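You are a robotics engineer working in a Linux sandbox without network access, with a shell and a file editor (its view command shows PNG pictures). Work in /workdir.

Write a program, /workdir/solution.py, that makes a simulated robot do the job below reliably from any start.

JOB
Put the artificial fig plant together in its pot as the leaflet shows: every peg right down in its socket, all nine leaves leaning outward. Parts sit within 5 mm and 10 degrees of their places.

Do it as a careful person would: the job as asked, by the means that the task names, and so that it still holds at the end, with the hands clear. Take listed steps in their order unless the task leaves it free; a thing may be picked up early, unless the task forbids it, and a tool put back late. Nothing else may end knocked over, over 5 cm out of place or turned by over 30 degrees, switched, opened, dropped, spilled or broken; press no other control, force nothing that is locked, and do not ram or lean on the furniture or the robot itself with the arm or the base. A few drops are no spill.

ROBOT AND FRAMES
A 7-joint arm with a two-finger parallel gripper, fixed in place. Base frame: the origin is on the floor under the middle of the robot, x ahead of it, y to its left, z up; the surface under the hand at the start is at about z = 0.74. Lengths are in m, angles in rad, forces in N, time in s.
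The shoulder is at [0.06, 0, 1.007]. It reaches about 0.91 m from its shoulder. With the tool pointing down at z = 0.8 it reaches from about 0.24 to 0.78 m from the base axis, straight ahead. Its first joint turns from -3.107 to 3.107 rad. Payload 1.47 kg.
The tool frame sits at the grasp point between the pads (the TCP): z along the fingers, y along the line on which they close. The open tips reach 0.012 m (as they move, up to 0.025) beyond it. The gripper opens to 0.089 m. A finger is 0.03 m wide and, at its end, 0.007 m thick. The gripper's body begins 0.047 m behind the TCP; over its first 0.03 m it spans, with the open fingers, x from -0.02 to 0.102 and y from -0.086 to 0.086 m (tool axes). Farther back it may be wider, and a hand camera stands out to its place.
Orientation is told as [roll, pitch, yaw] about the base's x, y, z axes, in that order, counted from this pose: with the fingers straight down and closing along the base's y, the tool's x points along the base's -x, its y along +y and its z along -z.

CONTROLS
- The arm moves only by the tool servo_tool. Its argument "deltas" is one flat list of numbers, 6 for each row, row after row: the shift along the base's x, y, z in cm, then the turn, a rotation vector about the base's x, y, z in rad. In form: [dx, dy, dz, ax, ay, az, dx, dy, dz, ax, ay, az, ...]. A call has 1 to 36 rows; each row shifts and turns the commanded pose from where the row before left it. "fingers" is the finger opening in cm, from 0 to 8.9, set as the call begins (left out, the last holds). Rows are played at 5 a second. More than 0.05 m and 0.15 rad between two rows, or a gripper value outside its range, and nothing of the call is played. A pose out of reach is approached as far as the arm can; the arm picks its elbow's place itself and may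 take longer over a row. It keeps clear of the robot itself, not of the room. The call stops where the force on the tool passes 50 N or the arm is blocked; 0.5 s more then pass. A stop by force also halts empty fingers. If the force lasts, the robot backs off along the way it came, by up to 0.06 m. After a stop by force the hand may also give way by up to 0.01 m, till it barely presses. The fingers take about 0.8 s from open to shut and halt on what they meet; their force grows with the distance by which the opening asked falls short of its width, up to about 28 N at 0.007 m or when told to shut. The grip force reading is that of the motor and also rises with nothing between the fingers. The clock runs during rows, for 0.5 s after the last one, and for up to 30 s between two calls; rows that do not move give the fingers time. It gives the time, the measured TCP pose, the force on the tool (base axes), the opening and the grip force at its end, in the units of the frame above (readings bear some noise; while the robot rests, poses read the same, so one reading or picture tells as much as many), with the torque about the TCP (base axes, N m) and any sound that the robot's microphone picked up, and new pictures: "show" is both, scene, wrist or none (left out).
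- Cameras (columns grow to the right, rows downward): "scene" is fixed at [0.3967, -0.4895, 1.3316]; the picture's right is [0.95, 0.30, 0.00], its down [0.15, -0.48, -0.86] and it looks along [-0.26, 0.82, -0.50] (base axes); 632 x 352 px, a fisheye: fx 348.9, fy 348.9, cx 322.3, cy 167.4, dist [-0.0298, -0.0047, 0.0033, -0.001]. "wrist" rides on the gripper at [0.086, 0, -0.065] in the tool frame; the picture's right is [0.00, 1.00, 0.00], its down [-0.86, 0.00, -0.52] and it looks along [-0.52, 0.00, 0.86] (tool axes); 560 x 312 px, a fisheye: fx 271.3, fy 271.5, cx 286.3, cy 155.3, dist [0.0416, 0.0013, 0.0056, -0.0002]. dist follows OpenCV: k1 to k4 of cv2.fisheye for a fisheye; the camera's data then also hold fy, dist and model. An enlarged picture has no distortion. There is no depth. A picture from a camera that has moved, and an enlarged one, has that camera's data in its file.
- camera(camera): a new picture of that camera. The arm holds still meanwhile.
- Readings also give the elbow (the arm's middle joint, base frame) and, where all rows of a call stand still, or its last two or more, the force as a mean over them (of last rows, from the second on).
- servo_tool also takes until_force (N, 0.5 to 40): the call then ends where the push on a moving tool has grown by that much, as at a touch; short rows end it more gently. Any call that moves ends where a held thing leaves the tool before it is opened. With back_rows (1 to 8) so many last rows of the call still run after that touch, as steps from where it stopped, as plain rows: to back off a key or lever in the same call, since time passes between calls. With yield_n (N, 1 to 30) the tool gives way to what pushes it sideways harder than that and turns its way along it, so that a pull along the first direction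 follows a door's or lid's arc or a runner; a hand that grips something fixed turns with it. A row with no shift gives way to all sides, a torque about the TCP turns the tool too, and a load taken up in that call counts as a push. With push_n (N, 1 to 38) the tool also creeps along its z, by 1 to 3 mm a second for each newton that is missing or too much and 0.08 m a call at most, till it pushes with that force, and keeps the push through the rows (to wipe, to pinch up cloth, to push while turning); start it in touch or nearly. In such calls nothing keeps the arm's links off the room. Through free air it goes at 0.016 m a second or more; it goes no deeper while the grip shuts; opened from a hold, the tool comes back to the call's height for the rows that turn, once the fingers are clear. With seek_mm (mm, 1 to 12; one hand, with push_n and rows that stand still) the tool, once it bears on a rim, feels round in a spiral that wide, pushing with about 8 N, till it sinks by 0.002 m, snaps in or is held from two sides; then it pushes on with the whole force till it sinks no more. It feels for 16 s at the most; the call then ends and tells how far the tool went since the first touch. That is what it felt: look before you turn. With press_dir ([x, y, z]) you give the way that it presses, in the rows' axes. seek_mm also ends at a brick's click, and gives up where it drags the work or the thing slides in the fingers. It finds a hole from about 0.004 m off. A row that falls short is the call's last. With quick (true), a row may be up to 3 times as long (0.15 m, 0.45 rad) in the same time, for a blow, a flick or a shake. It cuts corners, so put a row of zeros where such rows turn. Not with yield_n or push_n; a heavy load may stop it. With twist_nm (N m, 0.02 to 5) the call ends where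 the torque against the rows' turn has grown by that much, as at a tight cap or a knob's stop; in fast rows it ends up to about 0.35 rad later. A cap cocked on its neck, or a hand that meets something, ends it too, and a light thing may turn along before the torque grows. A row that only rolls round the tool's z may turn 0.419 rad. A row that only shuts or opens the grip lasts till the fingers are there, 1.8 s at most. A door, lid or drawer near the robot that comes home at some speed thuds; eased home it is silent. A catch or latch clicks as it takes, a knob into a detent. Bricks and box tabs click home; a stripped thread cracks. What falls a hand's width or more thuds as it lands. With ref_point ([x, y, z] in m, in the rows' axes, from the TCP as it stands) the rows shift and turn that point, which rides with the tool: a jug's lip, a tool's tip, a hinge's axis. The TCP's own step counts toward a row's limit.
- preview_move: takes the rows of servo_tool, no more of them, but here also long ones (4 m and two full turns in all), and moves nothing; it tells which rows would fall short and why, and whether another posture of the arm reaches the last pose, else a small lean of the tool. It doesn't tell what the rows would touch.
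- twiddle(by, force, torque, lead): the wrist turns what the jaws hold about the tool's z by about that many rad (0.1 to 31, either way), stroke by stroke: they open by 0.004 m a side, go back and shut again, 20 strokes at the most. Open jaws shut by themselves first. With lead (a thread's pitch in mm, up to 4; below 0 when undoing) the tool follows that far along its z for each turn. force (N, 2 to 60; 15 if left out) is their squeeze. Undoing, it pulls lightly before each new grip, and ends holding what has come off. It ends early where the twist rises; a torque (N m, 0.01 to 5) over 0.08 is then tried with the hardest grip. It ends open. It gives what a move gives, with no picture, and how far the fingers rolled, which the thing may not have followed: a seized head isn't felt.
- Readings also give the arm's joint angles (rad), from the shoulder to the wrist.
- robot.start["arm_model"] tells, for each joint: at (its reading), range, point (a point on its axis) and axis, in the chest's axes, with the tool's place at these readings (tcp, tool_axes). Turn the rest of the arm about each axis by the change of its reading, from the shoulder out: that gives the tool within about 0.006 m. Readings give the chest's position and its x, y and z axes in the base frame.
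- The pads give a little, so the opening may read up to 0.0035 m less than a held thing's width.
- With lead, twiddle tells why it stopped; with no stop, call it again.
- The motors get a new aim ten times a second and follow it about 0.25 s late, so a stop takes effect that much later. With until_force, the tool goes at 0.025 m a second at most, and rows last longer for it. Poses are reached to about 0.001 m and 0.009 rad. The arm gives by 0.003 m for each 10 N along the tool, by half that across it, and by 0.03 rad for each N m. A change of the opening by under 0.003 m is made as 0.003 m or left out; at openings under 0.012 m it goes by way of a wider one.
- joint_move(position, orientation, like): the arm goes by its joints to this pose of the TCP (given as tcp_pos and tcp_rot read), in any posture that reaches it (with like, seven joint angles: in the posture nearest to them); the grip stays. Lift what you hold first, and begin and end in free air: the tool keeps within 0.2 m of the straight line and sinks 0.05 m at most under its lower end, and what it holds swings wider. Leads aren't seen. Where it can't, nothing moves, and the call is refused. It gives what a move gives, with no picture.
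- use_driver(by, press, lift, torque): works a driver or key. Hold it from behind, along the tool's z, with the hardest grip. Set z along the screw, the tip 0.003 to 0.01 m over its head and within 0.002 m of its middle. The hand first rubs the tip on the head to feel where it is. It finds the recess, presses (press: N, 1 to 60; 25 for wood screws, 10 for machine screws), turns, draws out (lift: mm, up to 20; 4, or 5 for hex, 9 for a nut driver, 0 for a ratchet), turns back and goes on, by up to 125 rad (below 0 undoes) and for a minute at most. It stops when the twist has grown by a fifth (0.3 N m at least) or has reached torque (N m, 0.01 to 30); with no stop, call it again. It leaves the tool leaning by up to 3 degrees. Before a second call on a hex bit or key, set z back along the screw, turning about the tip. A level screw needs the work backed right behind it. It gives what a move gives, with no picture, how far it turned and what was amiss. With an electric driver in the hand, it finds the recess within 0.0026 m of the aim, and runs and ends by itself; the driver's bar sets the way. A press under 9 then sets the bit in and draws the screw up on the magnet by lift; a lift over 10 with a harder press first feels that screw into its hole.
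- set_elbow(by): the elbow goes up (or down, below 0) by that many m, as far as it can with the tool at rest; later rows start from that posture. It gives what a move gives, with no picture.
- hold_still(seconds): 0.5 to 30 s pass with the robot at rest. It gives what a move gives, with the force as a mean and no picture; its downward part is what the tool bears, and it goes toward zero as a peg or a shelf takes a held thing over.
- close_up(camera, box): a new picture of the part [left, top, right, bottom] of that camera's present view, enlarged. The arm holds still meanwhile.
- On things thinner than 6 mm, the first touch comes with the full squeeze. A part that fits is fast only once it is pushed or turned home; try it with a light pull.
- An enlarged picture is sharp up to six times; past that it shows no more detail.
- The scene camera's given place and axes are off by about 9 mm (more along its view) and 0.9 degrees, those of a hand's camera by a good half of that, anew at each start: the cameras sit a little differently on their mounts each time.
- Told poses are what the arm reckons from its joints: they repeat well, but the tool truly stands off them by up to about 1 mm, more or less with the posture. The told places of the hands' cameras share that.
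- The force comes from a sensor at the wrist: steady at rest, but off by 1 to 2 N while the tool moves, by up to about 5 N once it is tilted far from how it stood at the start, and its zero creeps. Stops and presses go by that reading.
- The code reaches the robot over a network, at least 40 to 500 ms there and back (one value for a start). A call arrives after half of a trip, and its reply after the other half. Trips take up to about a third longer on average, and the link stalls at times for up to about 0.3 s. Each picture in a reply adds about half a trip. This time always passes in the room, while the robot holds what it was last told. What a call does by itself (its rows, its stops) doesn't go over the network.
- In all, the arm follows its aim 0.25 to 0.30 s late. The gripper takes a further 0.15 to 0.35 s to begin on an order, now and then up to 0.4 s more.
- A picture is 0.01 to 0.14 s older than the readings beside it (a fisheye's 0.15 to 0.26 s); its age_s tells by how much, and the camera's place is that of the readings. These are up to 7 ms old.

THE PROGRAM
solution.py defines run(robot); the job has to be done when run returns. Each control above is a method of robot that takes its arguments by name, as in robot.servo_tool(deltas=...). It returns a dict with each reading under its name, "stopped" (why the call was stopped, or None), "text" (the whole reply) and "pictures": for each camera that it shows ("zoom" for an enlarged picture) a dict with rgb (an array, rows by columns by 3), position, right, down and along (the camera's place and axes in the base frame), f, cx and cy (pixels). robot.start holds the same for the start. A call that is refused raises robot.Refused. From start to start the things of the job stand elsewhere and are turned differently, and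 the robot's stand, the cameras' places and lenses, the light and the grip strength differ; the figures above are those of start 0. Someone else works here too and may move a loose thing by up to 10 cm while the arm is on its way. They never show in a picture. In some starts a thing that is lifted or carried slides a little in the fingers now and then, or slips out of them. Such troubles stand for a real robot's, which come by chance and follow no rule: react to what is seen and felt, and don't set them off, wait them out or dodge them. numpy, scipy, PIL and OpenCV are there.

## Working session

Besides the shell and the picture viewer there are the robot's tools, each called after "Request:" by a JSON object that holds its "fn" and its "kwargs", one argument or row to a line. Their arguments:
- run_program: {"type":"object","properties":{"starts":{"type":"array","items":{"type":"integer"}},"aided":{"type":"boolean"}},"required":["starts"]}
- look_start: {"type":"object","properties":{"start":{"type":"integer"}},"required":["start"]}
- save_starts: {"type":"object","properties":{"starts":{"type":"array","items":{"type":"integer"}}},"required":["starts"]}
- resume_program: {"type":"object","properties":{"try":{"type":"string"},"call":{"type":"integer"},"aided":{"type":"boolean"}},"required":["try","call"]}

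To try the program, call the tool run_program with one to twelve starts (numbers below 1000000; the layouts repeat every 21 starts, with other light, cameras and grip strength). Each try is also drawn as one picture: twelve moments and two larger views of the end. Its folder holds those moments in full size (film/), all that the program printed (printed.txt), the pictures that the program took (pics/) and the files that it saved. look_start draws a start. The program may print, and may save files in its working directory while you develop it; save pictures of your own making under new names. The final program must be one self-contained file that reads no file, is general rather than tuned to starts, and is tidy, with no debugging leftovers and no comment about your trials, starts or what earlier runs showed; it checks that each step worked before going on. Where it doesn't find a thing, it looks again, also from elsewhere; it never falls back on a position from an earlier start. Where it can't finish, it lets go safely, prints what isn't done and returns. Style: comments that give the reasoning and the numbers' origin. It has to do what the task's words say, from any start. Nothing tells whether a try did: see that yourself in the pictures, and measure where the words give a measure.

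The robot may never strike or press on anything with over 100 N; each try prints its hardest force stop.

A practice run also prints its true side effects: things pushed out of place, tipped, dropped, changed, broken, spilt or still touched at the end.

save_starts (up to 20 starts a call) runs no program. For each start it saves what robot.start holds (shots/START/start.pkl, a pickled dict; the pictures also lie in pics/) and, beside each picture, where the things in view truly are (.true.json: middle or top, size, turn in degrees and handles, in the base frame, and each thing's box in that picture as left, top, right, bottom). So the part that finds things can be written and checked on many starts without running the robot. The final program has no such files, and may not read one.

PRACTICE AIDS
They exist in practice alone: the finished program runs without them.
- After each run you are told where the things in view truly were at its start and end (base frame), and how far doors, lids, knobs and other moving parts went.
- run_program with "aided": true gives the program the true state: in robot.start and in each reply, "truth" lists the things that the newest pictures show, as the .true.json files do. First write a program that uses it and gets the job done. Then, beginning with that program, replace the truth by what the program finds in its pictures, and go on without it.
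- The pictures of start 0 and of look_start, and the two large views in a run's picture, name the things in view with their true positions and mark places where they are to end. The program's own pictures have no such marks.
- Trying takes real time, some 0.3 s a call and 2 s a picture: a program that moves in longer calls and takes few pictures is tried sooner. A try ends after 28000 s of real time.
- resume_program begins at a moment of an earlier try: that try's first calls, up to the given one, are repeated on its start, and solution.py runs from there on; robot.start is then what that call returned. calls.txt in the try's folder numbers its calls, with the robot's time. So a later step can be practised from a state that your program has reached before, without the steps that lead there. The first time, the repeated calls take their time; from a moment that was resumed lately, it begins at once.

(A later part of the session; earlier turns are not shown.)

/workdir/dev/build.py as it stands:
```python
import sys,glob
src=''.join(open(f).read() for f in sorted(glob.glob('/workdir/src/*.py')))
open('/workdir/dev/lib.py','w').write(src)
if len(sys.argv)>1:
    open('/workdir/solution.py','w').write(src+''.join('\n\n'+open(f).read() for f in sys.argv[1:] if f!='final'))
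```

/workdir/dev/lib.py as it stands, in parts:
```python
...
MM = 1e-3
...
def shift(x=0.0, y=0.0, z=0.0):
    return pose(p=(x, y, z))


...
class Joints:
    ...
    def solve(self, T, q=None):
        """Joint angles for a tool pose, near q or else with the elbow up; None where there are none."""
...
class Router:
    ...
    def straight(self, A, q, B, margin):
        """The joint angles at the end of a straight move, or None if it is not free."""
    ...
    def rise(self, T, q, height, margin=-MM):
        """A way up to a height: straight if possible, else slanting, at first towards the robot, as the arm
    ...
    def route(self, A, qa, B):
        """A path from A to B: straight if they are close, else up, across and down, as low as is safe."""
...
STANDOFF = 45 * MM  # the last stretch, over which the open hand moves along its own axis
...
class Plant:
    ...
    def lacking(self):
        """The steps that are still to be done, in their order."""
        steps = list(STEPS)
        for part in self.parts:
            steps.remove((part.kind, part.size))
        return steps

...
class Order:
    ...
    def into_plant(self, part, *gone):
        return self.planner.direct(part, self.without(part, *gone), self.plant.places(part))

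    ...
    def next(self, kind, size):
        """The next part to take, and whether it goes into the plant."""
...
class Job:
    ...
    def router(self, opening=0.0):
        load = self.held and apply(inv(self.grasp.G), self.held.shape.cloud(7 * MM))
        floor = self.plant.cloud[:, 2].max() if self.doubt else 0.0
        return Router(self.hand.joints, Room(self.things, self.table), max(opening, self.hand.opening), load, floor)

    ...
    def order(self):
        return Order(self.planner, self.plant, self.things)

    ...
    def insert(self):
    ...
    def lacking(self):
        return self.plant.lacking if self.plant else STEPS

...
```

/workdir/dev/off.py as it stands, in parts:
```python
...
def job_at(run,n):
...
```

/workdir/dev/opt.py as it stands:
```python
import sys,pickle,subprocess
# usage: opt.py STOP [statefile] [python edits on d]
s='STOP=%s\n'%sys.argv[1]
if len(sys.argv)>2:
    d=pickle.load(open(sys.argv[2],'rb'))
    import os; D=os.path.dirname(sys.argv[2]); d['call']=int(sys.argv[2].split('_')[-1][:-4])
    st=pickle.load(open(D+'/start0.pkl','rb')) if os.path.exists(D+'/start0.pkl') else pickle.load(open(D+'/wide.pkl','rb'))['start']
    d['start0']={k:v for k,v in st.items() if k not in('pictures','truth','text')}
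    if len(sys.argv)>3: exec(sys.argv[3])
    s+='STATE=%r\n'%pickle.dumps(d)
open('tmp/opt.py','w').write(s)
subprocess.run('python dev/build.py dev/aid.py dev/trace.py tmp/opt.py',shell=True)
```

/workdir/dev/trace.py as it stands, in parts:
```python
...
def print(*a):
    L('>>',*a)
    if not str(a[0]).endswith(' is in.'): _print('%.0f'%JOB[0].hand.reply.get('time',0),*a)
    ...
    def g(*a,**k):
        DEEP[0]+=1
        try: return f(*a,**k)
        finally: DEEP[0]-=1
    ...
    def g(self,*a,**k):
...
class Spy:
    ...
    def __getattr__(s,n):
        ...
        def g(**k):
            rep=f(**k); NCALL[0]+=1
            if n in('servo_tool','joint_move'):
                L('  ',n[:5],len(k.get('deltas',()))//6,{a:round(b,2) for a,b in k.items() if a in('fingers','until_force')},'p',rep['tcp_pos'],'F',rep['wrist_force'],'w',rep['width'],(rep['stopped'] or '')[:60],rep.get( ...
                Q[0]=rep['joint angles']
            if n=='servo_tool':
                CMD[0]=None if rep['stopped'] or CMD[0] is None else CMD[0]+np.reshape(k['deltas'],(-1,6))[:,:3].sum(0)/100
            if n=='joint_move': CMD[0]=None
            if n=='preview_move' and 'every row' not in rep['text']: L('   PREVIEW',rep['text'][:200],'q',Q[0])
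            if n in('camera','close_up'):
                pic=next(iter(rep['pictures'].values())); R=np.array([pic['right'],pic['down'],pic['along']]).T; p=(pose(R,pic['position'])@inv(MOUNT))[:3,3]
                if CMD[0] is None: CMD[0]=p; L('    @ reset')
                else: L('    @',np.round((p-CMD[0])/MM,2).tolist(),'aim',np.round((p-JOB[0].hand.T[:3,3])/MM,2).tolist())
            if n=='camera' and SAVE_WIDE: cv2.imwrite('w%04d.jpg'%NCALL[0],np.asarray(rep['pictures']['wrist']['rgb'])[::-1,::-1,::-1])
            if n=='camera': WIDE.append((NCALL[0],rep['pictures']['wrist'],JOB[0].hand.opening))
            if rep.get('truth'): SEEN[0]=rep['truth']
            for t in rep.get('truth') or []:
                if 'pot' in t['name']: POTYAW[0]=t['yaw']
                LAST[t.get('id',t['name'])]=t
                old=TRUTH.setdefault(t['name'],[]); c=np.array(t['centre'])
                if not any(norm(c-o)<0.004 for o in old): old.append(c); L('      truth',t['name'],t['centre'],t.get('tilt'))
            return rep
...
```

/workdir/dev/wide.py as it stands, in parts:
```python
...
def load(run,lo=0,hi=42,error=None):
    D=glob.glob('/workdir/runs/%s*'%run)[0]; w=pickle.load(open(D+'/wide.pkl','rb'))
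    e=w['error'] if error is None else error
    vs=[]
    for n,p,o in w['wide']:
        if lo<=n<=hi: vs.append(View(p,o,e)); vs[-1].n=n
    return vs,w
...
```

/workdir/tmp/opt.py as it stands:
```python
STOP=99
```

```bash
cd /workdir; cat src/f_plan.py src/g_plant.py; cat dev/off.py
```

```text
# ---------------------------------------------------------------- choosing grasps

STANDOFF = 45 * MM  # the last stretch, over which the open hand moves along its own axis


def handle(part):
    """The round stretch of a part that the pads pinch: its ends along z and its diameter, in mm."""
    if part.kind == 'trunk':
        return 0, TRUNK_HEIGHT[part.size], 2 * TRUNK_RADIUS[part.size] - 0.2
    return dict(leaf=(0, COLLAR_HEIGHT, 2 * COLLAR_RADIUS), gravel=(6, 15.64, 34.1), bud=(20, 32, 14.7))[part.kind]


def centre(part):
    """The middle of a part's handle."""
    return apply(part.T, UP * np.mean(handle(part)[:2]) * MM)


def jaws(part, G):
    """A frame (part's axes) on the handle where the pads meet it: z along the handle, y across the pads."""
    low, high, _ = handle(part)
    across = unit(G[:3, 1] * (1, 1, 0))
    height = np.clip(apply(G, UP * 0.018)[2], (low + 3) * MM, (high - 3) * MM)
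    return pose(np.c_[np.cross(across, UP), across, UP], UP * height)


def centred(part, G):
    """What becomes of a grasp as the pads shut: they bring the handle midway between them and along them."""
    pivot = jaws(part, G)
    axis = np.cross(G[:3, 1], pivot[:3, 1])
    G = pose(p=pivot[:3, 3]) @ pose(rot(axis)) @ pose(p=-pivot[:3, 3]) @ G
    return G @ shift(y=apply(inv(G), pivot[:3, 3])[1])


def tight(gap, wanted, least):
    """The cost of a clearance: none from `wanted` up, and endless under `least` (mm)."""
    gap = np.asarray(gap) / MM
    return np.where(gap < least, np.inf, 2 * np.clip((wanted - gap) / (wanted - least), 0, 1) ** 2)


@functools.lru_cache(maxsize=None)
def surroundings(kind, size):
    """Points on a part apart from its handle, dense near it; for a leaf also those on the trunk that takes it."""
    shape, middle = Thing(kind, size).shape, centre(Thing(kind, size, np.eye(4)))
    fine, coarse = shape.cloud(0.6 * MM, (0,)), shape.cloud(2.5 * MM, (0,))
    own = np.r_[fine[norm(fine - middle) < 0.035], coarse[norm(coarse - middle) > 0.033]]
    if kind != 'leaf':
        return own, own[:0]
    trunk = Thing('trunk', size, inv(cups(size)[0])).cloud(0.6 * MM)
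    return own, trunk[(trunk[:, 2] > -0.005) & (norm(trunk) < 0.035)]


class Grasp:
    """A way to hold a part: G is the tool's pose in the part's axes. The hand comes with `opening` and leaves a
    socket with `release`, which is less, as there is little room in the plant."""

    def __init__(self, part, G, cost=0.0, wanted=2.5):
        self.G, self.cost, self.wanted = G, cost, wanted
        self.own, self.trunk = surroundings(part.kind, part.size)
        self.width = handle(part)[2] * MM
        self.opening = self.width + dict(leaf=8, bud=9, trunk=11, gravel=15)[part.kind] * MM
        self.release = self.width + dict(leaf=5, bud=6, trunk=8, gravel=10)[part.kind] * MM

    def gap(self, X):
        return hand_gap(apply(inv(self.G), X), self.width, 4 * MM)

    def own_cost(self):
        """The cost of how near the hand comes to the rest of the part."""
        X, gap = apply(inv(self.G), self.own), self.gap(self.own)
        for back in np.linspace(0, STANDOFF, 5):
            if gap > -MM:
                gap = hand_gap(X + UP * back, self.opening, gap)
        return tight(gap, self.wanted, -0.5)


def pinches(part, middle, spins, pitch, aside, bite, spare):
    """Tool poses whose pads close across a part's handle at the height `middle`: from any side (spin), with the
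    tool at an angle to its axis (pitch) and the handle off the pads' middle (aside). The tips go just so deep
    that `bite` mm of the handle would still lie on the pads if they were `spare` mm short."""
    low, high, width = handle(part)
    along = np.arange(low, high, 0.1) - middle
    x, z = aside + along * np.sin(pitch * DEG), -along * np.cos(pitch * DEG)
    outside = np.maximum(np.abs(x) - 11.9, 0)  # the pad is 29.4 wide, its corners rounded by 2.8, 1.35 from the tip
    needed = np.sort((z + 4.15 - np.sqrt(np.maximum(2.8 ** 2 - outside ** 2, 0)))[outside < 2.8])
    if len(needed) <= bite / 0.1:
        return []
    tool = turn(y=-pitch * DEG) @ pose(DOWN) @ shift(-aside * MM, 0, (needed[int(bite / 0.1)] + spare) * MM - tip_reach(width * MM))
    return [shift(z=middle * MM) @ turn(z=spin * DEG) @ tool for spin in spins]


@functools.lru_cache(maxsize=None)
def grasps(kind, size, final):
    """All grasps to be tried on a part; with the `final` ones it can go into the plant."""
    part = Thing(kind, size)
    if kind == 'leaf' and final:
        # In the plant the fingers pass between the blade and the top of the trunk, with 0.5 mm to spare on each
        # side at a small leaf. They keep to the middle of that gap. Past 35 degrees the trunk hides the peg.
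        found = []
        for spin, pitch in itertools.product(range(-20, 21, 10), range(10, 36, 5)):
            row = [Grasp(part, G) for aside in np.arange(-5, 5, 0.5) + 0.25 * pitch - 7
                   for G in pinches(part, 9, [spin], pitch, aside, 5, 2)]
            cost = (spin / 40) ** 2 + max(pitch - 25, 0) / 10
            found.append(max(((min(g.gap(g.own), g.gap(g.trunk)), cost, g.G) for g in row), key=lambda f: f[0]))
        best = min(max(f[0] for f in found), 2.5 * MM)
        return [Grasp(part, G, 1.5 * max(best - gap, 0) / (best + 0.5 * MM) + cost, 0)
                for gap, cost, G in found if gap > -0.3 * MM]
    middles, pitches, asides, bite, spare = dict(
        leaf=([7], range(-180, 180, 12), (-11, -6, 0, 6, 11), 5, 2.2),
        trunk=(handle(part)[1] - np.array([7, 18, 30]), range(-60, 61, 10) if final else range(-140, 141, 20), [0], 8, 3.5),
        bud=([26], range(-70, 71, 10), (-9, -5, 0, 5, 9), 7, 2.5), gravel=([11.5], (-10, 0, 10), [0], 4.2, 2))[kind]
    return [Grasp(part, G, (aside / 12) ** 2 + (middles[0] - middle) / 60)
            for middle, pitch, aside in itertools.product(middles, pitches, asides)
            for G in pinches(part, middle, range(0, 360, 12 if kind == 'leaf' else 20), pitch, aside, bite, spare)]


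def way_out(part):
    """The direction in which a part is lifted: along its peg if it stands, as that may be in a socket."""
    return part.T[:3, 2] if lean(part.T) < 12 * DEG else UP


def rests(part):
    """Attitudes in which a part may be put down with its lowest point at z = 0, each with a cost; the first is the
    one that it comes to rest in. A leaf falls on its belly from any tilt up to 120 degrees, where it stands on
    the tip of its blade. That is how one on its back is turned over."""
    if part.kind == 'leaf':
        lying = LYING[part.size]
        tilts = [(turn(x=roll * DEG) @ turn(y=tilt * DEG), (roll / 30) ** 2 + ((tilt - lying) / 35) ** 2)
                 for tilt in [lying, lying - 15] + list(range(120, lying + 8, -15)) for roll in (0, -20, 20, -40, 40)]
    elif part.kind == 'trunk':  # on its peg, or on its peg and two cups at the tilt that its mesh gives
        tilts = [(np.eye(4), 0)] + [(turn(y=(70, 66, 90)[part.size] * DEG)
                                     @ turn(z=(120 * j - CUP_BEARING[part.size] - 60) * DEG), 0.5) for j in range(3)]
    else:
        tilts = [(np.eye(4), 0)]
    return [(shift(z=-apply(T, part.shape.corners)[:, 2].min()) @ T, cost) for T, cost in tilts]


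def settled(part, T):
    """Where a part that is let go at T, touching the table, is likely to come to rest."""
    if part.kind != 'leaf':
        return T
    lowest = part.shape.corners[apply(T, part.shape.corners)[:, 2].argmin()]
    rest = turn(z=bearing(T[:3, 1]) - np.pi / 2) @ rests(part)[0][0]
    return shift(*apply(T, lowest) - apply(rest, lowest) * (1, 1, 0)) @ rest


def lies_over(upper, lower):
    """Whether one thing is in the way of another being lifted."""
    if norm(upper.middle - lower.middle) > upper.shape.radius + lower.shape.radius + STANDOFF:
        return False
    A, B = upper.cloud(2.5 * MM), lower.cloud(2.5 * MM)
    distance, k = cKDTree(A[:, :2]).query(B[:, :2])
    above = (A[k, 2] - B[:, 2])[distance < 2 * MM]
    return len(above) > 3 and above.mean() > 0 and above.min() < STANDOFF


Plan = collections.namedtuple('Plan', 'cost part grasp end')


class Planner:
    """Picks a grasp together with the place where the part is let go, at the least cost."""

    def __init__(self, joints, table, edge):
        self.joints, self.table, self.edge = joints, table, edge

    def room(self, part, things):
        return Room(things, self.table, centre(part))

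    def socket_room(self, part, things):
        """The room round a part in its seat. A leaf's grasps allow for its trunk already."""
        return self.room(part, [t for t in things if part.kind != 'leaf' or (t.kind, t.size) != ('trunk', part.size)])

    def slant_cost(self, T, width):
        """The cost of tool poses for their lean and their height over the table."""
        slant = np.arccos(np.clip(-T[..., 2, 2], -1, 1))
        return np.where(slant > 68 * DEG, np.inf, (slant / (45 * DEG)) ** 2 + tight(hand_bottom(T, width) - self.table, 3, 1))

    def station_cost(self, room, T, grasp, opening, way, wanted, least):
        """The cost of the hand at T, where it passes open along its own axis and shut along `way`."""
        gap = wanted * MM
        for back in np.array([0, 0.1, 0.2, 0.35, 0.55, 0.75, 1]) * STANDOFF:
            gap = room.gap(T @ shift(z=-back), opening, gap)
            gap = room.gap(shift(*way * back) @ T, grasp.width, gap)
            if gap < least * MM:
                return np.inf
        q = self.joints.solve(T)
        ends = [T @ shift(z=-STANDOFF), shift(*way * STANDOFF) @ T]
        postures = [q] if q is None else [q] + [self.joints.solve(E, q) for E in ends]
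        if any(p is None or not room.admits(self.joints.links(p)) for p in postures):
            return np.inf
        spare = min(np.minimum(p - self.joints.low, self.joints.high - p).min() for p in postures)
        stretch = min(p[3] for p in postures)  # the elbow's bend; a stretched arm has little reach left
        return float(tight(gap, wanted, least) + 2 * max(1 - spare / 0.25, 0) + 2 * max(1 - stretch / 0.6, 0))

    def seat_cost(self, room, seat, grasp):
        return self.station_cost(room, seat @ grasp.G, grasp, grasp.release, seat[:3, 2], 3, -2)

    def take_cost(self, room, part, grasp):
        T, way = part.T @ grasp.G, way_out(part)
        cost = grasp.own_cost
        if cost < np.inf:
            cost = cost + self.station_cost(room, T, grasp, grasp.opening, way, 4, 0.5)
        if cost < np.inf:  # there must be a way up from there, with the part
            T = shift(*way * STANDOFF) @ T
            router = Router(self.joints, room, grasp.width, apply(inv(grasp.G), part.shape.cloud(7 * MM)))
            if router.rise(T, self.joints.solve(T), self.table + 0.3) is None:
                return np.inf
        return cost

    def ranked(self, part, choices, ends):
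        """Pairs of a grasp and an end (pose, cost), with the costs that are quick to tell, cheapest first."""
        G, width = np.array([g.G for g in choices]), choices[0].width
        first = np.array([g.cost for g in choices]) + self.slant_cost(part.T @ G, width)
        usable = np.flatnonzero(first < np.inf)
        costs = np.array([first[usable] + self.slant_cost(E @ G[usable], width) + extra for E, extra in ends])
        for j, i in zip(*np.unravel_index(np.argsort(costs, axis=None)[:np.isfinite(costs).sum()], costs.shape)):
            yield costs[j, i], choices[usable[i]], j

    def direct(self, part, things, seats, good=0.0):
        """The best Plan that takes a part to one of its seats in one go, or the first that is `good` enough."""
        best, taking = Plan(8.0, part, None, None), {}
        here = self.room(part, things)
        there = functools.lru_cache()(lambda j: self.socket_room(part.at(seats[j]), things))
        for cost, grasp, j in self.ranked(part, grasps(part.kind, part.size, True), [(S, 0) for S in seats]):
            if cost > best.cost - 0.1 or best.cost < good:
                break
            if cost + taking.get(grasp, grasp.own_cost) < best.cost - 0.1:
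                cost += self.seat_cost(there(j), seats[j], grasp)
                if cost + grasp.own_cost < best.cost and grasp not in taking:
                    taking[grasp] = self.take_cost(here, part, grasp)
                best = min(best, Plan(cost + taking.get(grasp, np.inf), part, grasp, seats[j]), key=lambda p: p.cost)
        return best if best.grasp else None

    def lift(self, part, things):
        """The best Plan that takes a part so that it can be put down again; its end is only an attitude."""
        best, taking = Plan(16.0, part, None, None), {}
        here, ends = self.room(part, things), [(shift(z=self.table) @ T, cost) for T, cost in rests(part)]
        for cost, grasp, j in self.ranked(part, grasps(part.kind, part.size, False), ends):
            if cost > best.cost - 0.1:
                break
            if grasp not in taking:
                taking[grasp] = self.take_cost(here, part, grasp)
                best = min(best, Plan(cost + taking[grasp], part, grasp, ends[j][0]), key=lambda p: p.cost)
        return best if best.grasp else None

    def spots(self, part, attitude, things):
        """Shifts and turns over the table after which a part in this attitude lies free of all things; best first."""
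        cell, low = 5 * MM, self.edge.min(0) - 0.2
        free = np.zeros(np.ceil((self.edge.max(0) + 0.2 - low) / cell).astype(int)[::-1], np.uint8)
        cv2.fillConvexPoly(free, ((self.edge - low) / cell).round().astype(np.int32), 1)
        taken = np.clip((np.concatenate([t.cloud(cell) for t in things])[:, :2] - low) / cell, 0, np.array(free.shape[::-1]) - 1)
        for thing in things:
            if thing.kind == 'leaflet':
                cv2.fillConvexPoly(free, cv2.convexHull(((thing.cloud(cell)[:, :2] - low) / cell).astype(np.int32)), 0)
        free[taken[:, 1].astype(int), taken[:, 0].astype(int)] = 0
        space = ndimage.distance_transform_edt(free) * cell
        places = np.argwhere(space[::4, ::4] > 0.025)[:, ::-1] * 4 * cell + low
        outline = thinned(apply(attitude, part.shape.cloud(cell)) * (1, 1, 0), 2 * cell)
        axis = next(t for t in things if t.kind == 'pot').T[:2, 3]
        options = []
        for yaw in np.arange(0, 360, 30) * DEG:
            X = (places[:, None] + apply(turn(z=yaw), np.r_[[attitude[:3, 3]], outline])[:, :2] - low) / cell
            room = ndimage.map_coordinates(space, X.T[::-1], order=0)
            merit = np.minimum(room.min(0), 0.035) + 0.4 * np.minimum(room[0], 0.06) \
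                - 0.05 * np.abs(norm(places) - 0.52) - 0.01 * norm(places - part.middle[:2])
            for ahead in (0, 0.15):  # the hand will come from over the part and lean along it; the plant is wide
                merit -= 0.3 * np.maximum(0.32 - norm(places + ahead * np.array([np.cos(yaw), np.sin(yaw)]) - axis), 0)
            options += [(m, p, yaw) for m, p, least in zip(merit, places, room.min(0)) if least > 0.012]
        return [shift(*p) @ turn(z=yaw) for _, p, yaw in sorted(options, key=lambda o: -o[0])]

    def parking(self, part, grasp, things, cost_then):
        """Where to put down a held part. cost_then tells the cost of taking it up again from a pose."""
        ends = [(shift(z=self.table) @ T, cost) for T, cost in rests(part)]
        attitude = min(ends, key=lambda end: end[1] + self.slant_cost(end[0] @ grasp.G, grasp.width))[0]
        options = []
        for spot in self.spots(part, settled(part, attitude), things)[:1200:5]:
            end = spot @ attitude
            cost = self.station_cost(self.room(part.at(end), things), end @ grasp.G, grasp, grasp.opening, UP, 8, 3)
            if cost < 1:
                options.append((cost + min(cost_then(settled(part, end)), 20), end))
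                if options[-1][0] < 1.5 + 0.05 * len(options) or len(options) == 40:
                    break
        return min(options, key=lambda option: option[0])[1] if options else None


# ---------------------------------------------------------------- the plant and the table

# The leaflet's steps after the first, which is the pot itself.
STEPS = [('gravel', None)] + [step for k in range(3) for step in [('trunk', k)] + [('leaf', k)] * 3] + [('bud', None)]
FIXTURES = [('pot', None), ('holder', None), ('holder', None), ('leaflet', None)]


def peg_length(part):
    return dict(gravel=POT_BOSS - POT_FLOOR, trunk=TRUNK_PEG, leaf=LEAF_PEG, bud=BUD_PEG)[part.kind] * MM


def key_turn(pot, views):
    """How far the pot's three-sided socket is turned. Its corners make three dark spots on rings round the axis."""
    rings = np.concatenate([circle(r, 60) for r in (6, 7, 8)])
    X = apply(pot.T, np.c_[rings, np.full(len(rings), POT_BOSS)] * MM)
    light = sum(sample(view.soft, view.project(X)[None])[0].sum(1) for view in views)
    return np.angle(-light @ unit(rings).dot((1, 1j)) ** 3) / 3


def fit_in_place(part, views, others):
    """Fits a part that should be in its socket. That leaves it free only to rise and to tip, so even a single
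    picture tells its height."""
    part.T = part.place @ turn(y=DROOP * (part.kind == 'leaf'))
    side = 0.8 if part.kind == 'gravel' else 0.2
    return refit(part, views, others, [([side, side, 1, 1.5, 2, 1.5], 3 * MM), ([side, side, 6, 3, 4, 3], 10 * MM)],
                 np.eye(4))


def seated(part, within):
    """Whether a part is right down in its socket, and turned by less than the task's 10 degrees."""
    off = inv(part.place) @ part.T
    angle = lean(off) if part.kind in ('gravel', 'bud') else norm(rotvec(off[:3, :3]))
    return off[2, 3] < within and norm(off[:2, 3]) < within and angle < 9.5 * DEG


class Plant:
    """The pot and the parts on it, in their order. Each has its pose in its base's axes as `sits`."""

    def __init__(self, pot):
        self.pot, self.parts = pot, []

    @property
    def lacking(self):
        """The steps that are still to be done, in their order."""
        steps = list(STEPS)
        for part in self.parts:
            steps.remove((part.kind, part.size))
        return steps

    @property
    def cloud(self):
        return np.concatenate([thing.cloud(7 * MM) for thing in [self.pot] + self.parts])

    def base(self, part):
        k = {'gravel': -1, 'bud': 2, 'leaf': part.size}.get(part.kind, (part.size or 0) - 1)
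        return next((p for p in self.parts if (p.kind, p.size) == ('trunk', k)), self.pot)

    def seats(self, part):
        """The free places for a part, in its base's axes."""
        base = self.base(part)
        if part.kind == 'leaf':
            taken = [p.seat for p in self.parts if p.name == part.name]
            return [S for S in cups(part.size) if not any(np.allclose(S, used) for used in taken)]
        if part.kind == 'trunk':
            return top(part.size - 1)
        height = POT_FLOOR if part.kind == 'gravel' else TRUNK_HEIGHT[base.size]
        return [shift(z=height * MM) @ turn(z=a * DEG) for a in range(0, 360, 40)]

    def attach(self, part, seat):
        part.base, part.seat = self.base(part), seat
        part.sits = inv(part.base.T) @ part.T
        self.parts.append(part)

    def carry(self, moved):
        """Takes in a new pose of one member: those that sit on it go along."""
        for part in self.parts:
            if part is moved:
                part.sits = inv(part.base.T) @ part.T
            part.T = part.base.T @ part.sits

    def on(self, base):
        """All that stands on a member."""
        return [above for part in self.parts if part.base is base for above in [part] + self.on(part)]

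    def measure(self, views, things):
        """Takes in how the pot is turned and how the trunks lean. The leaves show that better than they do."""
        trunks = [part for part in self.parts if part.kind == 'trunk']
        if not trunks:
            self.pot.T = self.pot.T @ turn(z=key_turn(self.pot, views))
            return self.carry(self.pot)
        start, trials = self.pot.T, []
        for angle in np.array([0, 15, -15, 30, -30, 45, -45, 60]) * DEG:  # it looks the same every 120 degrees
            self.pot.T = start @ turn(z=angle)
            self.carry(self.pot)
            agrees = fit(self.pot, views, things, [0.5, 0.5, 0.5, 0.1, 0.1, 6], 10 * MM, np.eye(4), self.parts,
                         starts=16, count=150)
            trials.append((agrees, self.pot.T))
            if agrees > 0.7:
                break
        self.pot.T = max(trials, key=lambda trial: trial[0])[1]
        self.carry(self.pot)
        for trunk in trunks:
            fit(trunk, views, things, [0.5, 0.5, 1, 2, 2, 2], 6 * MM, np.eye(4),
                [leaf for leaf in self.on(trunk) if leaf.kind == 'leaf' and leaf.base is trunk], starts=16, count=300)
            self.carry(trunk)

    def before(self, part):
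        """The plant as it will stand when the last part of this kind and size is due."""
        plant = Plant(self.pot)
        plant.parts = list(self.parts)
        last = max(k for k, step in enumerate(self.lacking) if step == (part.kind, part.size))
        for step in self.lacking[:last]:
            ghost = Thing(*step)
            seat = plant.seats(ghost)[0]
            ghost.T = plant.base(ghost).T @ seat @ turn(y=DROOP * (ghost.kind == 'leaf'))
            plant.attach(ghost, seat)
        return plant

    def places(self, part):
        """The free places for a part, in the base frame."""
        return [self.base(part).T @ S for S in self.seats(part)]


class Order:
    """Decides which part is moved next: into the plant, or aside first."""
    EASY = 4.0  # a plan that costs more is not used if there is a way round it

    def __init__(self, planner, plant, things):
        self.planner, self.plant, self.things = planner, plant, things
        self.loose = [t for t in things if (t.kind, t.size) in STEPS and t not in plant.parts]

    def without(self, *gone):
        return [t for t in self.things if t not in gone]

    def into_plant(self, part, *gone):
        return self.planner.direct(part, self.without(part, *gone), self.plant.places(part))

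    def aside(self, part, *gone):
        return self.planner.lift(part, self.without(part, *gone))

    def later(self, part, T):
        """The cost of taking a part that lies at T into the plant when its turn comes."""
        plant = self.plant.before(part)
        fixed = [t for t in self.things if t not in self.loose + self.plant.parts + [part]] + plant.parts
        plan = self.planner.direct(part.at(T), fixed, plant.places(part), good=1.5)
        return plan.cost if plan else np.inf

    def freeing(self, part, depth=2):
        """The plan that sets a part aside, or else a neighbour that is in its way."""
        near = sorted((t for t in self.loose if t is not part and norm(t.middle - part.T[:3, 3]) < 0.2),
                      key=lambda t: norm(t.cloud(7 * MM) - part.T[:3, 3]).min())
        over = [t for t in near if lies_over(t, part)]
        own = self.aside(part)
        if own and (not depth or not over and own.cost < 2 * self.EASY):
            return own
        for other in (over or near[:3]) if depth else ():
            helped = self.aside(part, other)
            if over or helped and (not own or helped.cost < own.cost - 1):
                plan = self.freeing(other, depth - 1)
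                if plan:
                    return plan
        return own

    def next(self, kind, size):
        """The next part to take, and whether it goes into the plant."""
        axis = self.plant.pot.T[:2, 3]
        due = sorted((t for t in self.loose if (t.kind, t.size) == (kind, size)), key=lambda t: norm(t.T[:2, 3] - axis))
        plans = [plan for plan in map(self.into_plant, due) if plan]
        ready = [plan for plan in plans if plan.cost < self.EASY and not any(
            lies_over(t, plan.part) for t in self.loose if t is not plan.part)]
        if ready and kind == 'leaf':
            # Leaves spread over the table, so what they would put out of reach is moved while there is room.
            for part in self.loose:
                if part is not ready[0].part and norm(part.T[:2, 3] - axis) < 0.3 and not part.parked:
                    plan = self.later(part, part.T) > self.EASY and self.freeing(part)
                    if plan and not plan.part.parked:
                        return plan.part, False
        if ready:
            return ready[0].part, True
        for part in due:
            plan = part.parked < 3 and self.freeing(part)
            if plan and plan.part.parked < 3:
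                return plan.part, False
        if plans:
            return min(plans, key=lambda plan: plan.cost).part, True
        raise Setback('no way to take a ' + Thing(kind, size).name)
import sys; sys.path.insert(0,'/workdir/dev')
from sv import *
def job_at(run,n):
    d=state(run,n); D=glob.glob('/workdir/runs/%s*'%run)[0]; w=pickle.load(open(D+'/wide.pkl','rb')); r=Rob(); r.start=w['start']; j=Job(r)
    j.hand.error=d['error']; j.table=d['table']; s=j.scene=Scene.__new__(Scene); s.table,s.white,s.edge=d['table'],d['white'],d['edge']; s.things=[]; j.clues=d['clues']; j.doubt=d.get('doubt',False)
    for k,z,T,n in d['things']: s.things.append(Thing(k,z,T)); s.things[-1].parked=n
    if d['plant']:
        j.plant=Plant(s.things[d['plant'][0]]); j.planner=Planner(j.hand.joints,j.table,s.edge)
        for i,seat in d['plant'][1]: j.plant.attach(s.things[i],seat)
    j.hand.T=d['T']; q=j.hand.joints.solve(d['T']); j.hand.reply=dict(r.start); j.hand.reply['joint angles']=q; j.hand.reply['width']=0.02
    if d['held']: k,z,G,b=d['held']; j.held=Thing(k,z,j.hand.T@inv(G)); j.grasp=j.gripped=Grasp(j.held,G); j.bound_for_plant=b
    return j
```

```bash
cd /workdir; python dev/build.py; cat > tmp/t1.py <<'E'
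import sys; sys.path.insert(0,'/workdir/dev')
from off import *
np.set_printoptions(precision=3,suppress=True)
for run,n in (('023_start56',494),('023_start58',618),('023_start44',818)):
    j=job_at(run,n); print(run,'hand',j.hand.T[:3,3],j.hand.q)
    part,fp=j.order().next(*j.lacking[0]); plan=j.order().into_plant(part) if fp else j.order().aside(part); g=plan.grasp
    print(part.name,part.T[:3,3],plan.cost,'tool',(part.T@g.G)[:3,3],(part.T@g.G)[:3,2])
    R=j.router(g.opening); hs=j.table+np.array([0, 0.15, 0.22, 0.29, 0.35, 0.41, 0.47])
    ups=[R.rise(j.hand.T,j.hand.q,h) for h in hs]; print('ups',[u is not None for u in ups])
    for aside,back in ((0.08, 0.08), (0.06, 0.13), (0.04, 0.06), (0, 0.07),(0,0.045)):
      for side in (1,-1):
        T=part.T@g.G@shift(0,side*aside,-back); q=j.hand.joints.solve(T)
        if q is None: print(aside*side,back,'noIK'); continue
        print(aside*side,back,q,[R.rise(T,q,h) is not None for h in hs],R.route(j.hand.T,j.hand.q,T) is not None)
E
python tmp/t1.py; tail -n 45 runs/023_start56/log.txt | head -n 12 | cut -c1-200
```

```text
023_start56 hand [0.579 0.044 1.005] [ 0.086  0.151 -0.     1.748 -0.002  1.245 -2.331]
medium leaf [ 0.605 -0.164  0.751] 1.222344382727454 tool [ 0.621 -0.162  0.776] [-0.457 -0.07  -0.887]
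ups [True, True, True, True, True, True, True]
0.08 0.08 [-0.079  1.052 -0.009  0.758 -0.104  1.798  2.885] [True, False, False, False, False, False, False] False
-0.08 0.08 noIK
0.06 0.13 noIK
-0.06 0.13 noIK
0.04 0.06 [-0.136  1.078 -0.013  0.765 -0.127  1.759  2.831] [True, False, False, False, False, False, False] False
-0.04 0.06 noIK
0 0.07 noIK
0 0.07 noIK
0 0.045 [-0.191  1.154 -0.017  0.667 -0.149  1.772  2.772] [True, True, True, True, False, False, False] True
0 0.045 [-0.191  1.154 -0.017  0.667 -0.149  1.772  2.772] [True, True, True, True, False, False, False] True
023_start58 hand [0.577 0.136 1.004] [0.17  0.057 0.016 1.927 0.234 0.983 2.252]
medium leaf [ 0.592 -0.244  0.751] 3.6218143427907377 tool [ 0.602 -0.258  0.775] [-0.203  0.404 -0.892]
ups [True, True, True, True, True, True, True]
0.08 0.08 noIK
-0.08 0.08 noIK
0.06 0.13 noIK
-0.06 0.13 noIK
0.04 0.06 noIK
-0.04 0.06 noIK
0 0.07 noIK
0 0.07 noIK
0 0.045 [-0.468  1.163 -0.271  0.674  0.463  1.75   2.974] [True, True, True, True, True, True, True] True
0 0.045 [-0.468  1.163 -0.271  0.674  0.463  1.75   2.974] [True, True, True, True, True, True, True] True
023_start44 hand [ 0.518 -0.151  1.048] [-0.26  -0.285 -0.005  2.25  -0.217  0.774 -2.675]
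small leaf [ 0.331 -0.56   0.749] 1.989016139515317 tool [ 0.331 -0.537  0.77 ] [-0.001 -0.717 -0.697]
ups [True, True, True, True, True, True, True]
0.08 0.08 [-1.068  0.226 -0.116  2.325 -2.125  0.304  2.437] [True, True, True, True, True, True, True] True
-0.08 0.08 [-0.595  0.441 -0.295  2.067 -1.516  0.387  2.126] [True, True, True, True, True, True, True] True
0.06 0.13 [-1.17   0.06   0.066  2.447 -1.876  0.349  2.224] [True, True, True, True, True, True, True] True
-0.06 0.13 [-0.71   0.243 -0.135  2.228 -1.513  0.474  2.08 ] [True, True, True, True, True, True, True] True
0.04 0.06 [-0.833  0.347 -0.288  2.213 -2.028  0.286  2.443] [True, True, True, True, True, True, True] True
-0.04 0.06 [-0.63   0.453 -0.356  2.092 -1.689  0.312  2.253] [True, True, True, True, True, True, True] True
0 0.07 [-0.742  0.359 -0.296  2.188 -1.836  0.319  2.319] [True, True, True, True, True, True, True] True
0 0.07 [-0.742  0.359 -0.296  2.188 -1.836  0.319  2.319] [True, True, True, True, True, True, True] True
0 0.045 [-0.637  0.468 -0.439  2.105 -1.889  0.241  2.416] [True, True, True, True, True, True, True] True
0 0.045 [-0.637  0.468 -0.439  2.105 -1.889  0.241  2.416] [True, True, True, True, True, True, True] True
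 680.5 #488    servo 4 {'until_force': 10} p [0.5794, 0.0447, 0.9834] F [-0.2, -0.1, 0.3] w 0.0192  
 682.1 #489     @ [-1.25, 1.13, -0.27] aim [-0.38, 0.25, 0.02]
 682.1 #489    fit long trunk r1.5 a 0.91  [-0.39, -0.27, -0.0, -0.03, -0.09, 0.03]
 682.1 #489    fit medium trunk r2.0 a 0.94  [0.21, 0.05, 0.02, -0.2, -0.02, 0.2]
 682.1 #489    offset [0.48, 0.05, 21.91] rot [-0.2, -0.2, -0.1] 
 682.1 #490    servo 25 {'until_force': 5} p [0.58, 0.0442, 0.9606] F [-0.4, -0.2, 1.0] w 0.0192 stopped in row 24: the force on the tool changed by as much  
 682.1 #490       truth medium trunk piece [0.574, 0.04, 0.911] 1
 687.6 #491     @ reset
 687.6 #491    fit long trunk r3.0 a 0.89  [-0.36, 0.16, 0.42, -0.02, 0.32, -0.12]
 687.6 #491    fit medium trunk r2.0 a 0.99  [0.23, 0.04, 0.03, -0.25, -0.02, 0.26]
 687.6 #491    offset [0.38, 0.15, -1.65] rot [0.3, 0.1, 0.5] 
 687.6 #491 LET_GO 0.027100000000000003
```

```bash
cd /workdir; ls runs/023_start44 | grep -v jpg | tr '\n' ' ' | cut -c1-600; echo; sed -n '818,835p' runs/023_start44/calls.txt | cut -c1-260; grep -A400 "^1275.3 #818 TAKE" runs/023_start44/log.txt | grep -v truth | cut -c1-200 | head -n 60; python - <<'E'
import pickle
w=pickle.load(open('/workdir/runs/023_start44/wide.pkl','rb')); print(w['start']['arm_model'])
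E
```

```text
calls.txt film film.png log.txt pics printed.txt solution.py start0.pkl state_283.pkl state_298.pkl state_315.pkl state_325.pkl state_361.pkl state_373.pkl state_406.pkl state_439.pkl state_462.pkl state_485.pkl state_511.pkl state_537.pkl state_564.pkl state_591.pkl state_622.pkl state_651.pkl state_683.pkl state_707.pkl state_730.pkl state_763.pkl state_792.pkl state_818.pkl wide.pkl 

818 1275.5 s close_up
819 1276.3 s preview_move
820 1284.2 s servo_tool
821 1286.9 s servo_tool
822 1287.0 s camera
823 1287.2 s close_up
824 1317.4 s preview_move
825 1321.5 s servo_tool
826 1321.7 s camera
827 1321.8 s close_up
828 1352.0 s preview_move
829 1356.3 s servo_tool
830 1356.5 s camera
831 1356.7 s close_up
1275.3 #818 TAKE small leaf [ 0.331 -0.56   0.749] tilt 61 True
1275.3 #820    servo 36 {'fingers': 2.03} p [0.2495, -0.4793, 1.0031] F [-0.6, -0.3, -0.1] w 0.0199  
1284.2 #821    servo 7 {'fingers': 2.03} p [0.2498, -0.4794, 0.8264] F [-0.4, 0.1, 0.1] w 0.0199  
1286.9 #822     @ [-0.11, 0.1, 0.24] aim [0.37, 0.04, 0.44]
1286.9 #823     @ [-0.11, 0.1, 0.24] aim [0.0, 0.0, 0.01]
1286.9 #823    fit small leaf r6.0 a 0.97  [-0.55, 0.19, -0.03, 0.04, 0.38, -0.32]
1286.9 #823 >> Setback: no free way for the hand.
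1286.9 #823 TAKE small leaf [0.35  0.381 0.75 ] tilt 61 True
1286.9 #823 >> Setback: no free way for the hand.
1286.9 #823 TAKE small leaf [0.35  0.381 0.75 ] tilt 61 True
1286.9 #823 >> Setback: no free way for the hand.
1286.9 #823 TAKE small leaf [0.35  0.381 0.75 ] tilt 61 True
1286.9 #823 >> Setback: no free way for the hand.
1286.9 #823 TAKE small leaf [0.35  0.381 0.75 ] tilt 61 True
1286.9 #823 >> Setback: no free way for the hand.
1286.9 #823 TAKE small leaf [ 0.33 -0.56  0.75] tilt 61 True
1286.9 #825    servo 17 {'fingers': 2.03} p [0.2493, -0.4798, 0.8255] F [-0.1, 0.0, 0.2] w 0.0199  
1321.5 #826     @ [-0.21, -0.43, -0.02] aim [-0.11, -0.53, -0.26]
1321.5 #827     @ [-0.21, -0.43, -0.02] aim [0.0, 0.0, -0.0]
1321.5 #827    fit small leaf r6.0 a 0.98  [-0.05, 0.28, 0.09, 0.03, 0.02, 0.0]
1321.5 #827 >> Setback: no free way for the hand.
1321.5 #827 TAKE small leaf [0.35  0.381 0.75 ] tilt 61 True
1321.5 #827 >> Setback: no free way for the hand.
1321.5 #827 TAKE small leaf [0.35  0.381 0.75 ] tilt 61 True
1321.5 #827 >> Setback: no free way for the hand.
1321.5 #827 TAKE small leaf [0.35  0.381 0.75 ] tilt 61 True
1321.5 #827 >> Setback: no free way for the hand.
1321.5 #827 TAKE small leaf [0.35  0.381 0.75 ] tilt 61 True
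1321.5 #827 >> Setback: no free way for the hand.
1321.5 #827 TAKE small leaf [ 0.33 -0.56  0.75] tilt 61 True
1321.5 #829    servo 18 {'fingers': 2.03} p [0.2491, -0.479, 0.8256] F [0.0, -0.1, 0.0] w 0.0199  
1356.3 #830     @ [0.13, -0.29, -0.13] aim [0.35, 0.14, -0.11]
1356.3 #831     @ [0.03, -0.29, -0.13] aim [-0.1, 0.0, -0.0]
1356.3 #831    fit small leaf r6.0 a 0.98  [-0.02, -0.24, -0.05, -0.01, -0.02, -0.02]
1356.3 #831 >> Setback: no free way for the hand.
1356.3 #831 TAKE small leaf [0.35  0.381 0.75 ] tilt 61 True
1356.3 #831 >> Setback: no free way for the hand.
1356.3 #831 >> Not done. Still to be put in: small leaf, small leaf, bud
{'at': [-0.81961, -0.24888, 0.53547, 2.06647, 0.12985, 1.29381, 2.80736], 'range': [[-3.05433, 3.05433], [-2.02458, 2.05949], [-3.05433, 3.05433], [-0.05236, 3.15905], [-3.05433, 3.05433], [-1.65806, 3.10669], [-3.05433, 3.05433]], 'point': [[0.06, 0.0, 0.0], [0.06, 0.0, 0.0], [0.0107, 0.0527, 0.284], [0.0602, 0.0391, 0.2951], [0.3946, -0.0662, 0.2749], [0.3946, -0.0662, 0.2749], [0.4662, -0.0912, 0.1778]], 'axis': [[0.0, 0.0, 1.0], [0.7309, 0.6825, 0.0], [-0.1681, 0.18, 0.9692], [0.291, 0.9484, -0.1257], [0.9085, -0.3152, -0.2746], [0.3275, 0.9449, -0.0011], [-0.0015, -0.0007, -1.0]], 'slides': [False, False, False, False, False, False, False], 'tcp': [0.466, -0.0913, 0.028], 'tool_axes': [[-1.0, -0.0005, 0.0015], [-0.0005, 1.0, -0.0007], [-0.0015, -0.0007, -1.0]]}
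```

```bash
cd /workdir; cat > tmp/t2.py <<'E'
import sys,time; sys.path.insert(0,'/workdir/dev')
from off import *
np.set_printoptions(precision=2,suppress=True)
j=job_at('023_start44',818)
part,fp=j.order().next(*j.lacking[0]); g=j.order().into_plant(part).grasp
R=j.router(g.opening); J=j.hand.joints
T=part.T@g.G@shift(0,0.08,-0.08); path=R.route(j.hand.T,j.hand.q,T); q=j.hand.q
for P in path:
    q=J.solve(P,q); print(P[:3,3],q)
S=part.T@g.G@shift(z=-STANDOFF)
other=[t for t in j.things if t.name=='small leaf' and t.T[1,3]>0.3][0]; g2=j.order().into_plant(other).grasp
for q0 in (q,J.solve(T,q*[1,1,1,1,1,-1,1]+[0,0,0,0,np.pi,0,-np.pi])):
    print('q0',q0); t=time.time()
    print('standoff',R.route(T,q0,S) is not None,R.straight(T,q0,S,8*MM),R.straight(T,q0,S,0),time.time()-t)
    for aside,back in ((0.08, 0.08), (0.06, 0.13), (0.04, 0.06), (0, 0.07)):
      for side in (1,-1):
        B=other.T@g2.G@shift(0,side*aside,-back); t=time.time(); print(B[:3,3],J.solve(B),R.route(T,q0,B) is not None,'%.1f'%(time.time()-t))
E
python tmp/t2.py
```

```text
[ 0.52 -0.15  1.09] [-0.26 -0.3  -0.    2.15 -0.2   0.89 -2.7 ]
[ 0.52 -0.15  1.09] [-0.26 -0.3  -0.    2.15 -0.2   0.89 -2.7 ]
[ 0.51 -0.17  1.09] [-0.29 -0.3   0.    2.15 -0.21  0.88 -2.58]
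[ 0.51 -0.18  1.09] [-0.32 -0.3   0.    2.16 -0.23  0.87 -2.47]
[ 0.51 -0.2   1.09] [-0.35 -0.3   0.    2.16 -0.24  0.85 -2.35]
[ 0.5  -0.21  1.09] [-0.38 -0.3   0.    2.17 -0.26  0.84 -2.23]
[ 0.5  -0.22  1.09] [-0.41 -0.3   0.    2.17 -0.27  0.83 -2.11]
[ 0.49 -0.24  1.09] [-0.44 -0.3   0.    2.18 -0.29  0.82 -1.99]
[ 0.48 -0.25  1.09] [-0.46 -0.31  0.    2.18 -0.31  0.8  -1.87]
[ 0.48 -0.26  1.09] [-0.49 -0.31  0.    2.19 -0.32  0.79 -1.75]
[ 0.47 -0.28  1.09] [-0.52 -0.31  0.01  2.2  -0.34  0.78 -1.63]
[ 0.46 -0.29  1.09] [-0.55 -0.31  0.01  2.2  -0.36  0.76 -1.51]
[ 0.45 -0.3   1.09] [-0.58 -0.31  0.01  2.21 -0.37  0.75 -1.4 ]
[ 0.45 -0.32  1.09] [-0.61 -0.31  0.01  2.21 -0.39  0.74 -1.28]
[ 0.44 -0.33  1.09] [-0.63 -0.31  0.01  2.22 -0.41  0.73 -1.16]
[ 0.43 -0.34  1.09] [-0.66 -0.31  0.01  2.22 -0.42  0.71 -1.04]
[ 0.42 -0.35  1.09] [-0.69 -0.31  0.01  2.23 -0.44  0.7  -0.92]
[ 0.41 -0.36  1.09] [-0.72 -0.31  0.01  2.24 -0.45  0.69 -0.8 ]
[ 0.4  -0.37  1.09] [-0.75 -0.31  0.01  2.24 -0.47  0.67 -0.68]
[ 0.39 -0.38  1.09] [-0.78 -0.31  0.01  2.25 -0.49  0.66 -0.56]
[ 0.38 -0.39  1.09] [-0.8  -0.31  0.01  2.25 -0.5   0.65 -0.44]
[ 0.37 -0.4   1.09] [-0.83 -0.31  0.01  2.26 -0.52  0.64 -0.32]
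[ 0.36 -0.41  1.09] [-0.86 -0.31  0.01  2.26 -0.54  0.62 -0.21]
[ 0.35 -0.42  1.09] [-0.89 -0.32  0.01  2.27 -0.55  0.61 -0.09]
[ 0.34 -0.43  1.09] [-0.92 -0.32  0.01  2.27 -0.57  0.6   0.03]
[ 0.33 -0.44  1.09] [-0.95 -0.32  0.01  2.28 -0.58  0.58  0.15]
[ 0.32 -0.44  1.09] [-0.98 -0.32  0.01  2.29 -0.6   0.57  0.27]
[ 0.31 -0.45  1.09] [-1.   -0.32  0.01  2.29 -0.62  0.56  0.39]
[ 0.29 -0.46  1.09] [-1.03 -0.32  0.01  2.3  -0.63  0.55  0.51]
[ 0.28 -0.46  1.09] [-1.06 -0.32  0.01  2.3  -0.65  0.53  0.63]
[ 0.27 -0.47  1.09] [-1.09 -0.32  0.01  2.31 -0.67  0.52  0.75]
[ 0.26 -0.48  1.09] [-1.12 -0.32  0.01  2.31 -0.68  0.51  0.86]
[ 0.25 -0.48  1.09] [-1.14 -0.32  0.01  2.32 -0.69  0.5   0.94]
[ 0.25 -0.48  1.09] [-1.13 -0.32  0.    2.32 -0.7   0.5   0.95]
[ 0.25 -0.48  0.83] [-1.36  0.22  0.18  2.34 -2.1   0.36  2.38]
q0 [-1.36  0.22  0.18  2.34 -2.1   0.36  2.38]
standoff True [-1.04  0.42  0.01  2.13 -1.9   0.4   2.31] [-1.04  0.42  0.01  2.13 -1.9   0.4   2.31] 0.045642852783203125
[0.43 0.3  0.83] [ 0.4   0.18  0.07  2.4   1.43  0.7  -2.34] True 0.4
[0.27 0.3  0.83] [ 0.99 -0.18 -0.2   2.83  1.82  0.52 -2.48] True 0.4
[0.41 0.26 0.86] [ 0.38 -0.    0.01  2.53  1.31  0.76 -2.26] True 0.4
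[0.29 0.26 0.86] [ 0.72 -0.37 -0.1   2.89  1.45  0.6  -2.22] True 0.4
[0.39 0.31 0.81] [ 0.52  0.16  0.05  2.49  1.58  0.65 -2.42] True 0.4
[0.31 0.31 0.81] [ 0.82 -0.01 -0.1   2.69  1.8   0.59 -2.51] True 0.4
[0.35 0.31 0.82] [ 0.65  0.04 -0.03  2.61  1.65  0.63 -2.44] True 0.4
[0.35 0.31 0.82] [ 0.65  0.04 -0.03  2.61  1.65  0.63 -2.44] True 0.5
q0 [-1.03  0.42  0.17  2.45  0.98 -0.66 -0.4 ]
standoff True None None 0.3038599491119385
[0.43 0.3  0.83] [ 0.4   0.18  0.07  2.4   1.43  0.7  -2.34] True 0.3
[0.27 0.3  0.83] [ 0.99 -0.18 -0.2   2.83  1.82  0.52 -2.48] True 0.3
[0.41 0.26 0.86] [ 0.38 -0.    0.01  2.53  1.31  0.76 -2.26] True 0.3
[0.29 0.26 0.86] [ 0.72 -0.37 -0.1   2.89  1.45  0.6  -2.22] True 0.3
[0.39 0.31 0.81] [ 0.52  0.16  0.05  2.49  1.58  0.65 -2.42] True 0.3
[0.31 0.31 0.81] [ 0.82 -0.01 -0.1   2.69  1.8   0.59 -2.51] True 0.3
[0.35 0.31 0.82] [ 0.65  0.04 -0.03  2.61  1.65  0.63 -2.44] True 0.4
[0.35 0.31 0.82] [ 0.65  0.04 -0.03  2.61  1.65  0.63 -2.44] True 0.4
```

View /workdir/runs/023_start44/film.png

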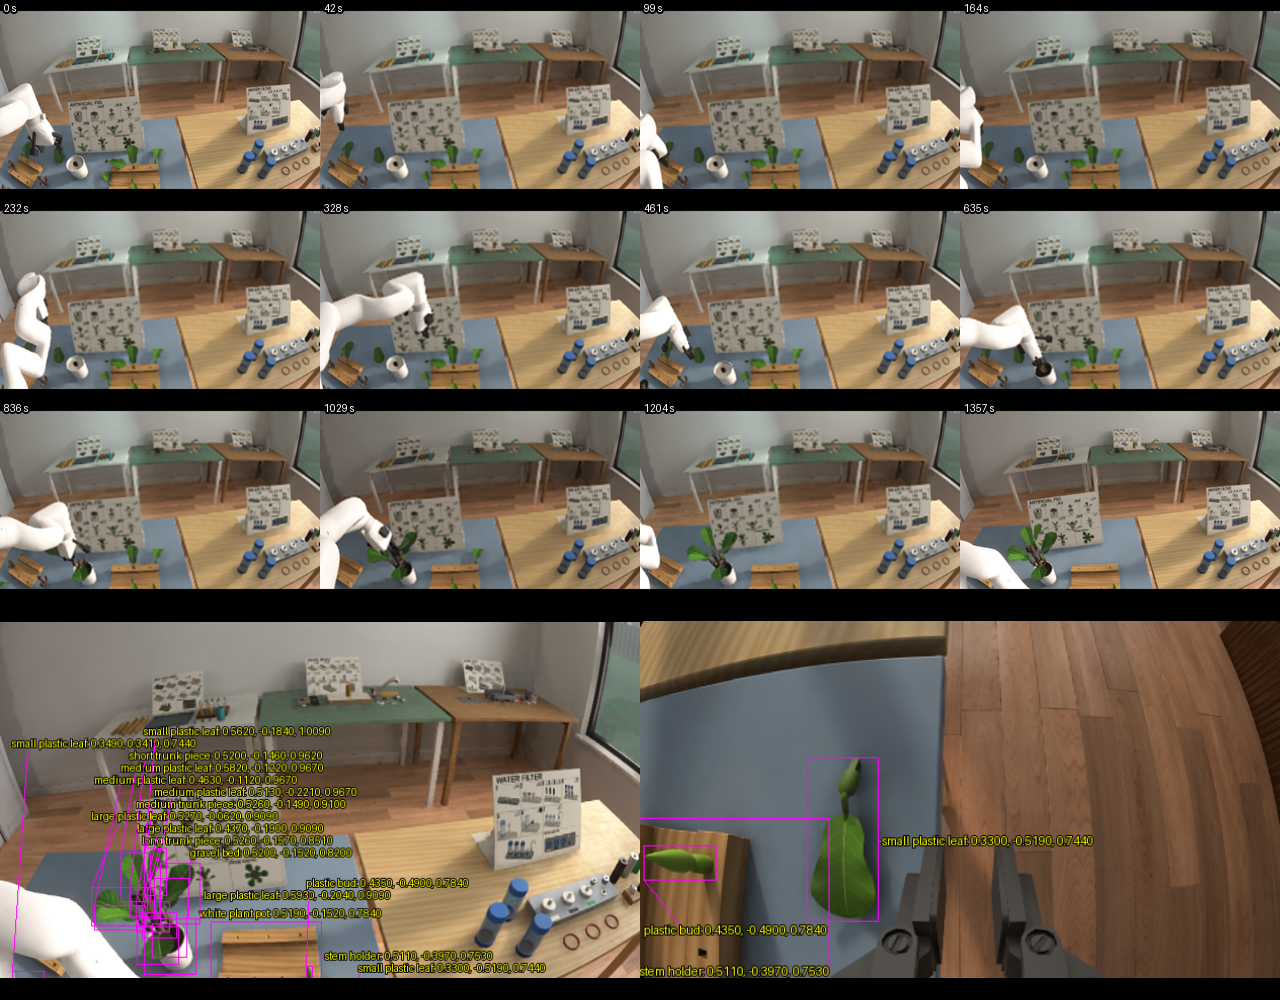

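```bash
cd /workdir; python - <<'E'
s=open('dev/trace.py').read()
s=s.replace("(rep['stopped'] or '')[:60],rep.get('sound') or '')","(rep['stopped'] or '')[:60],rep.get('sound') or '','q',np.round(rep['joint angles'],2).tolist())")
open('dev/trace.py','w').write(s)
E
python dev/opt.py 99 runs/023_start44/state_818.pkl; echo "Job.PATIENCE=2" >> solution.py
```

```text
(no output)
```

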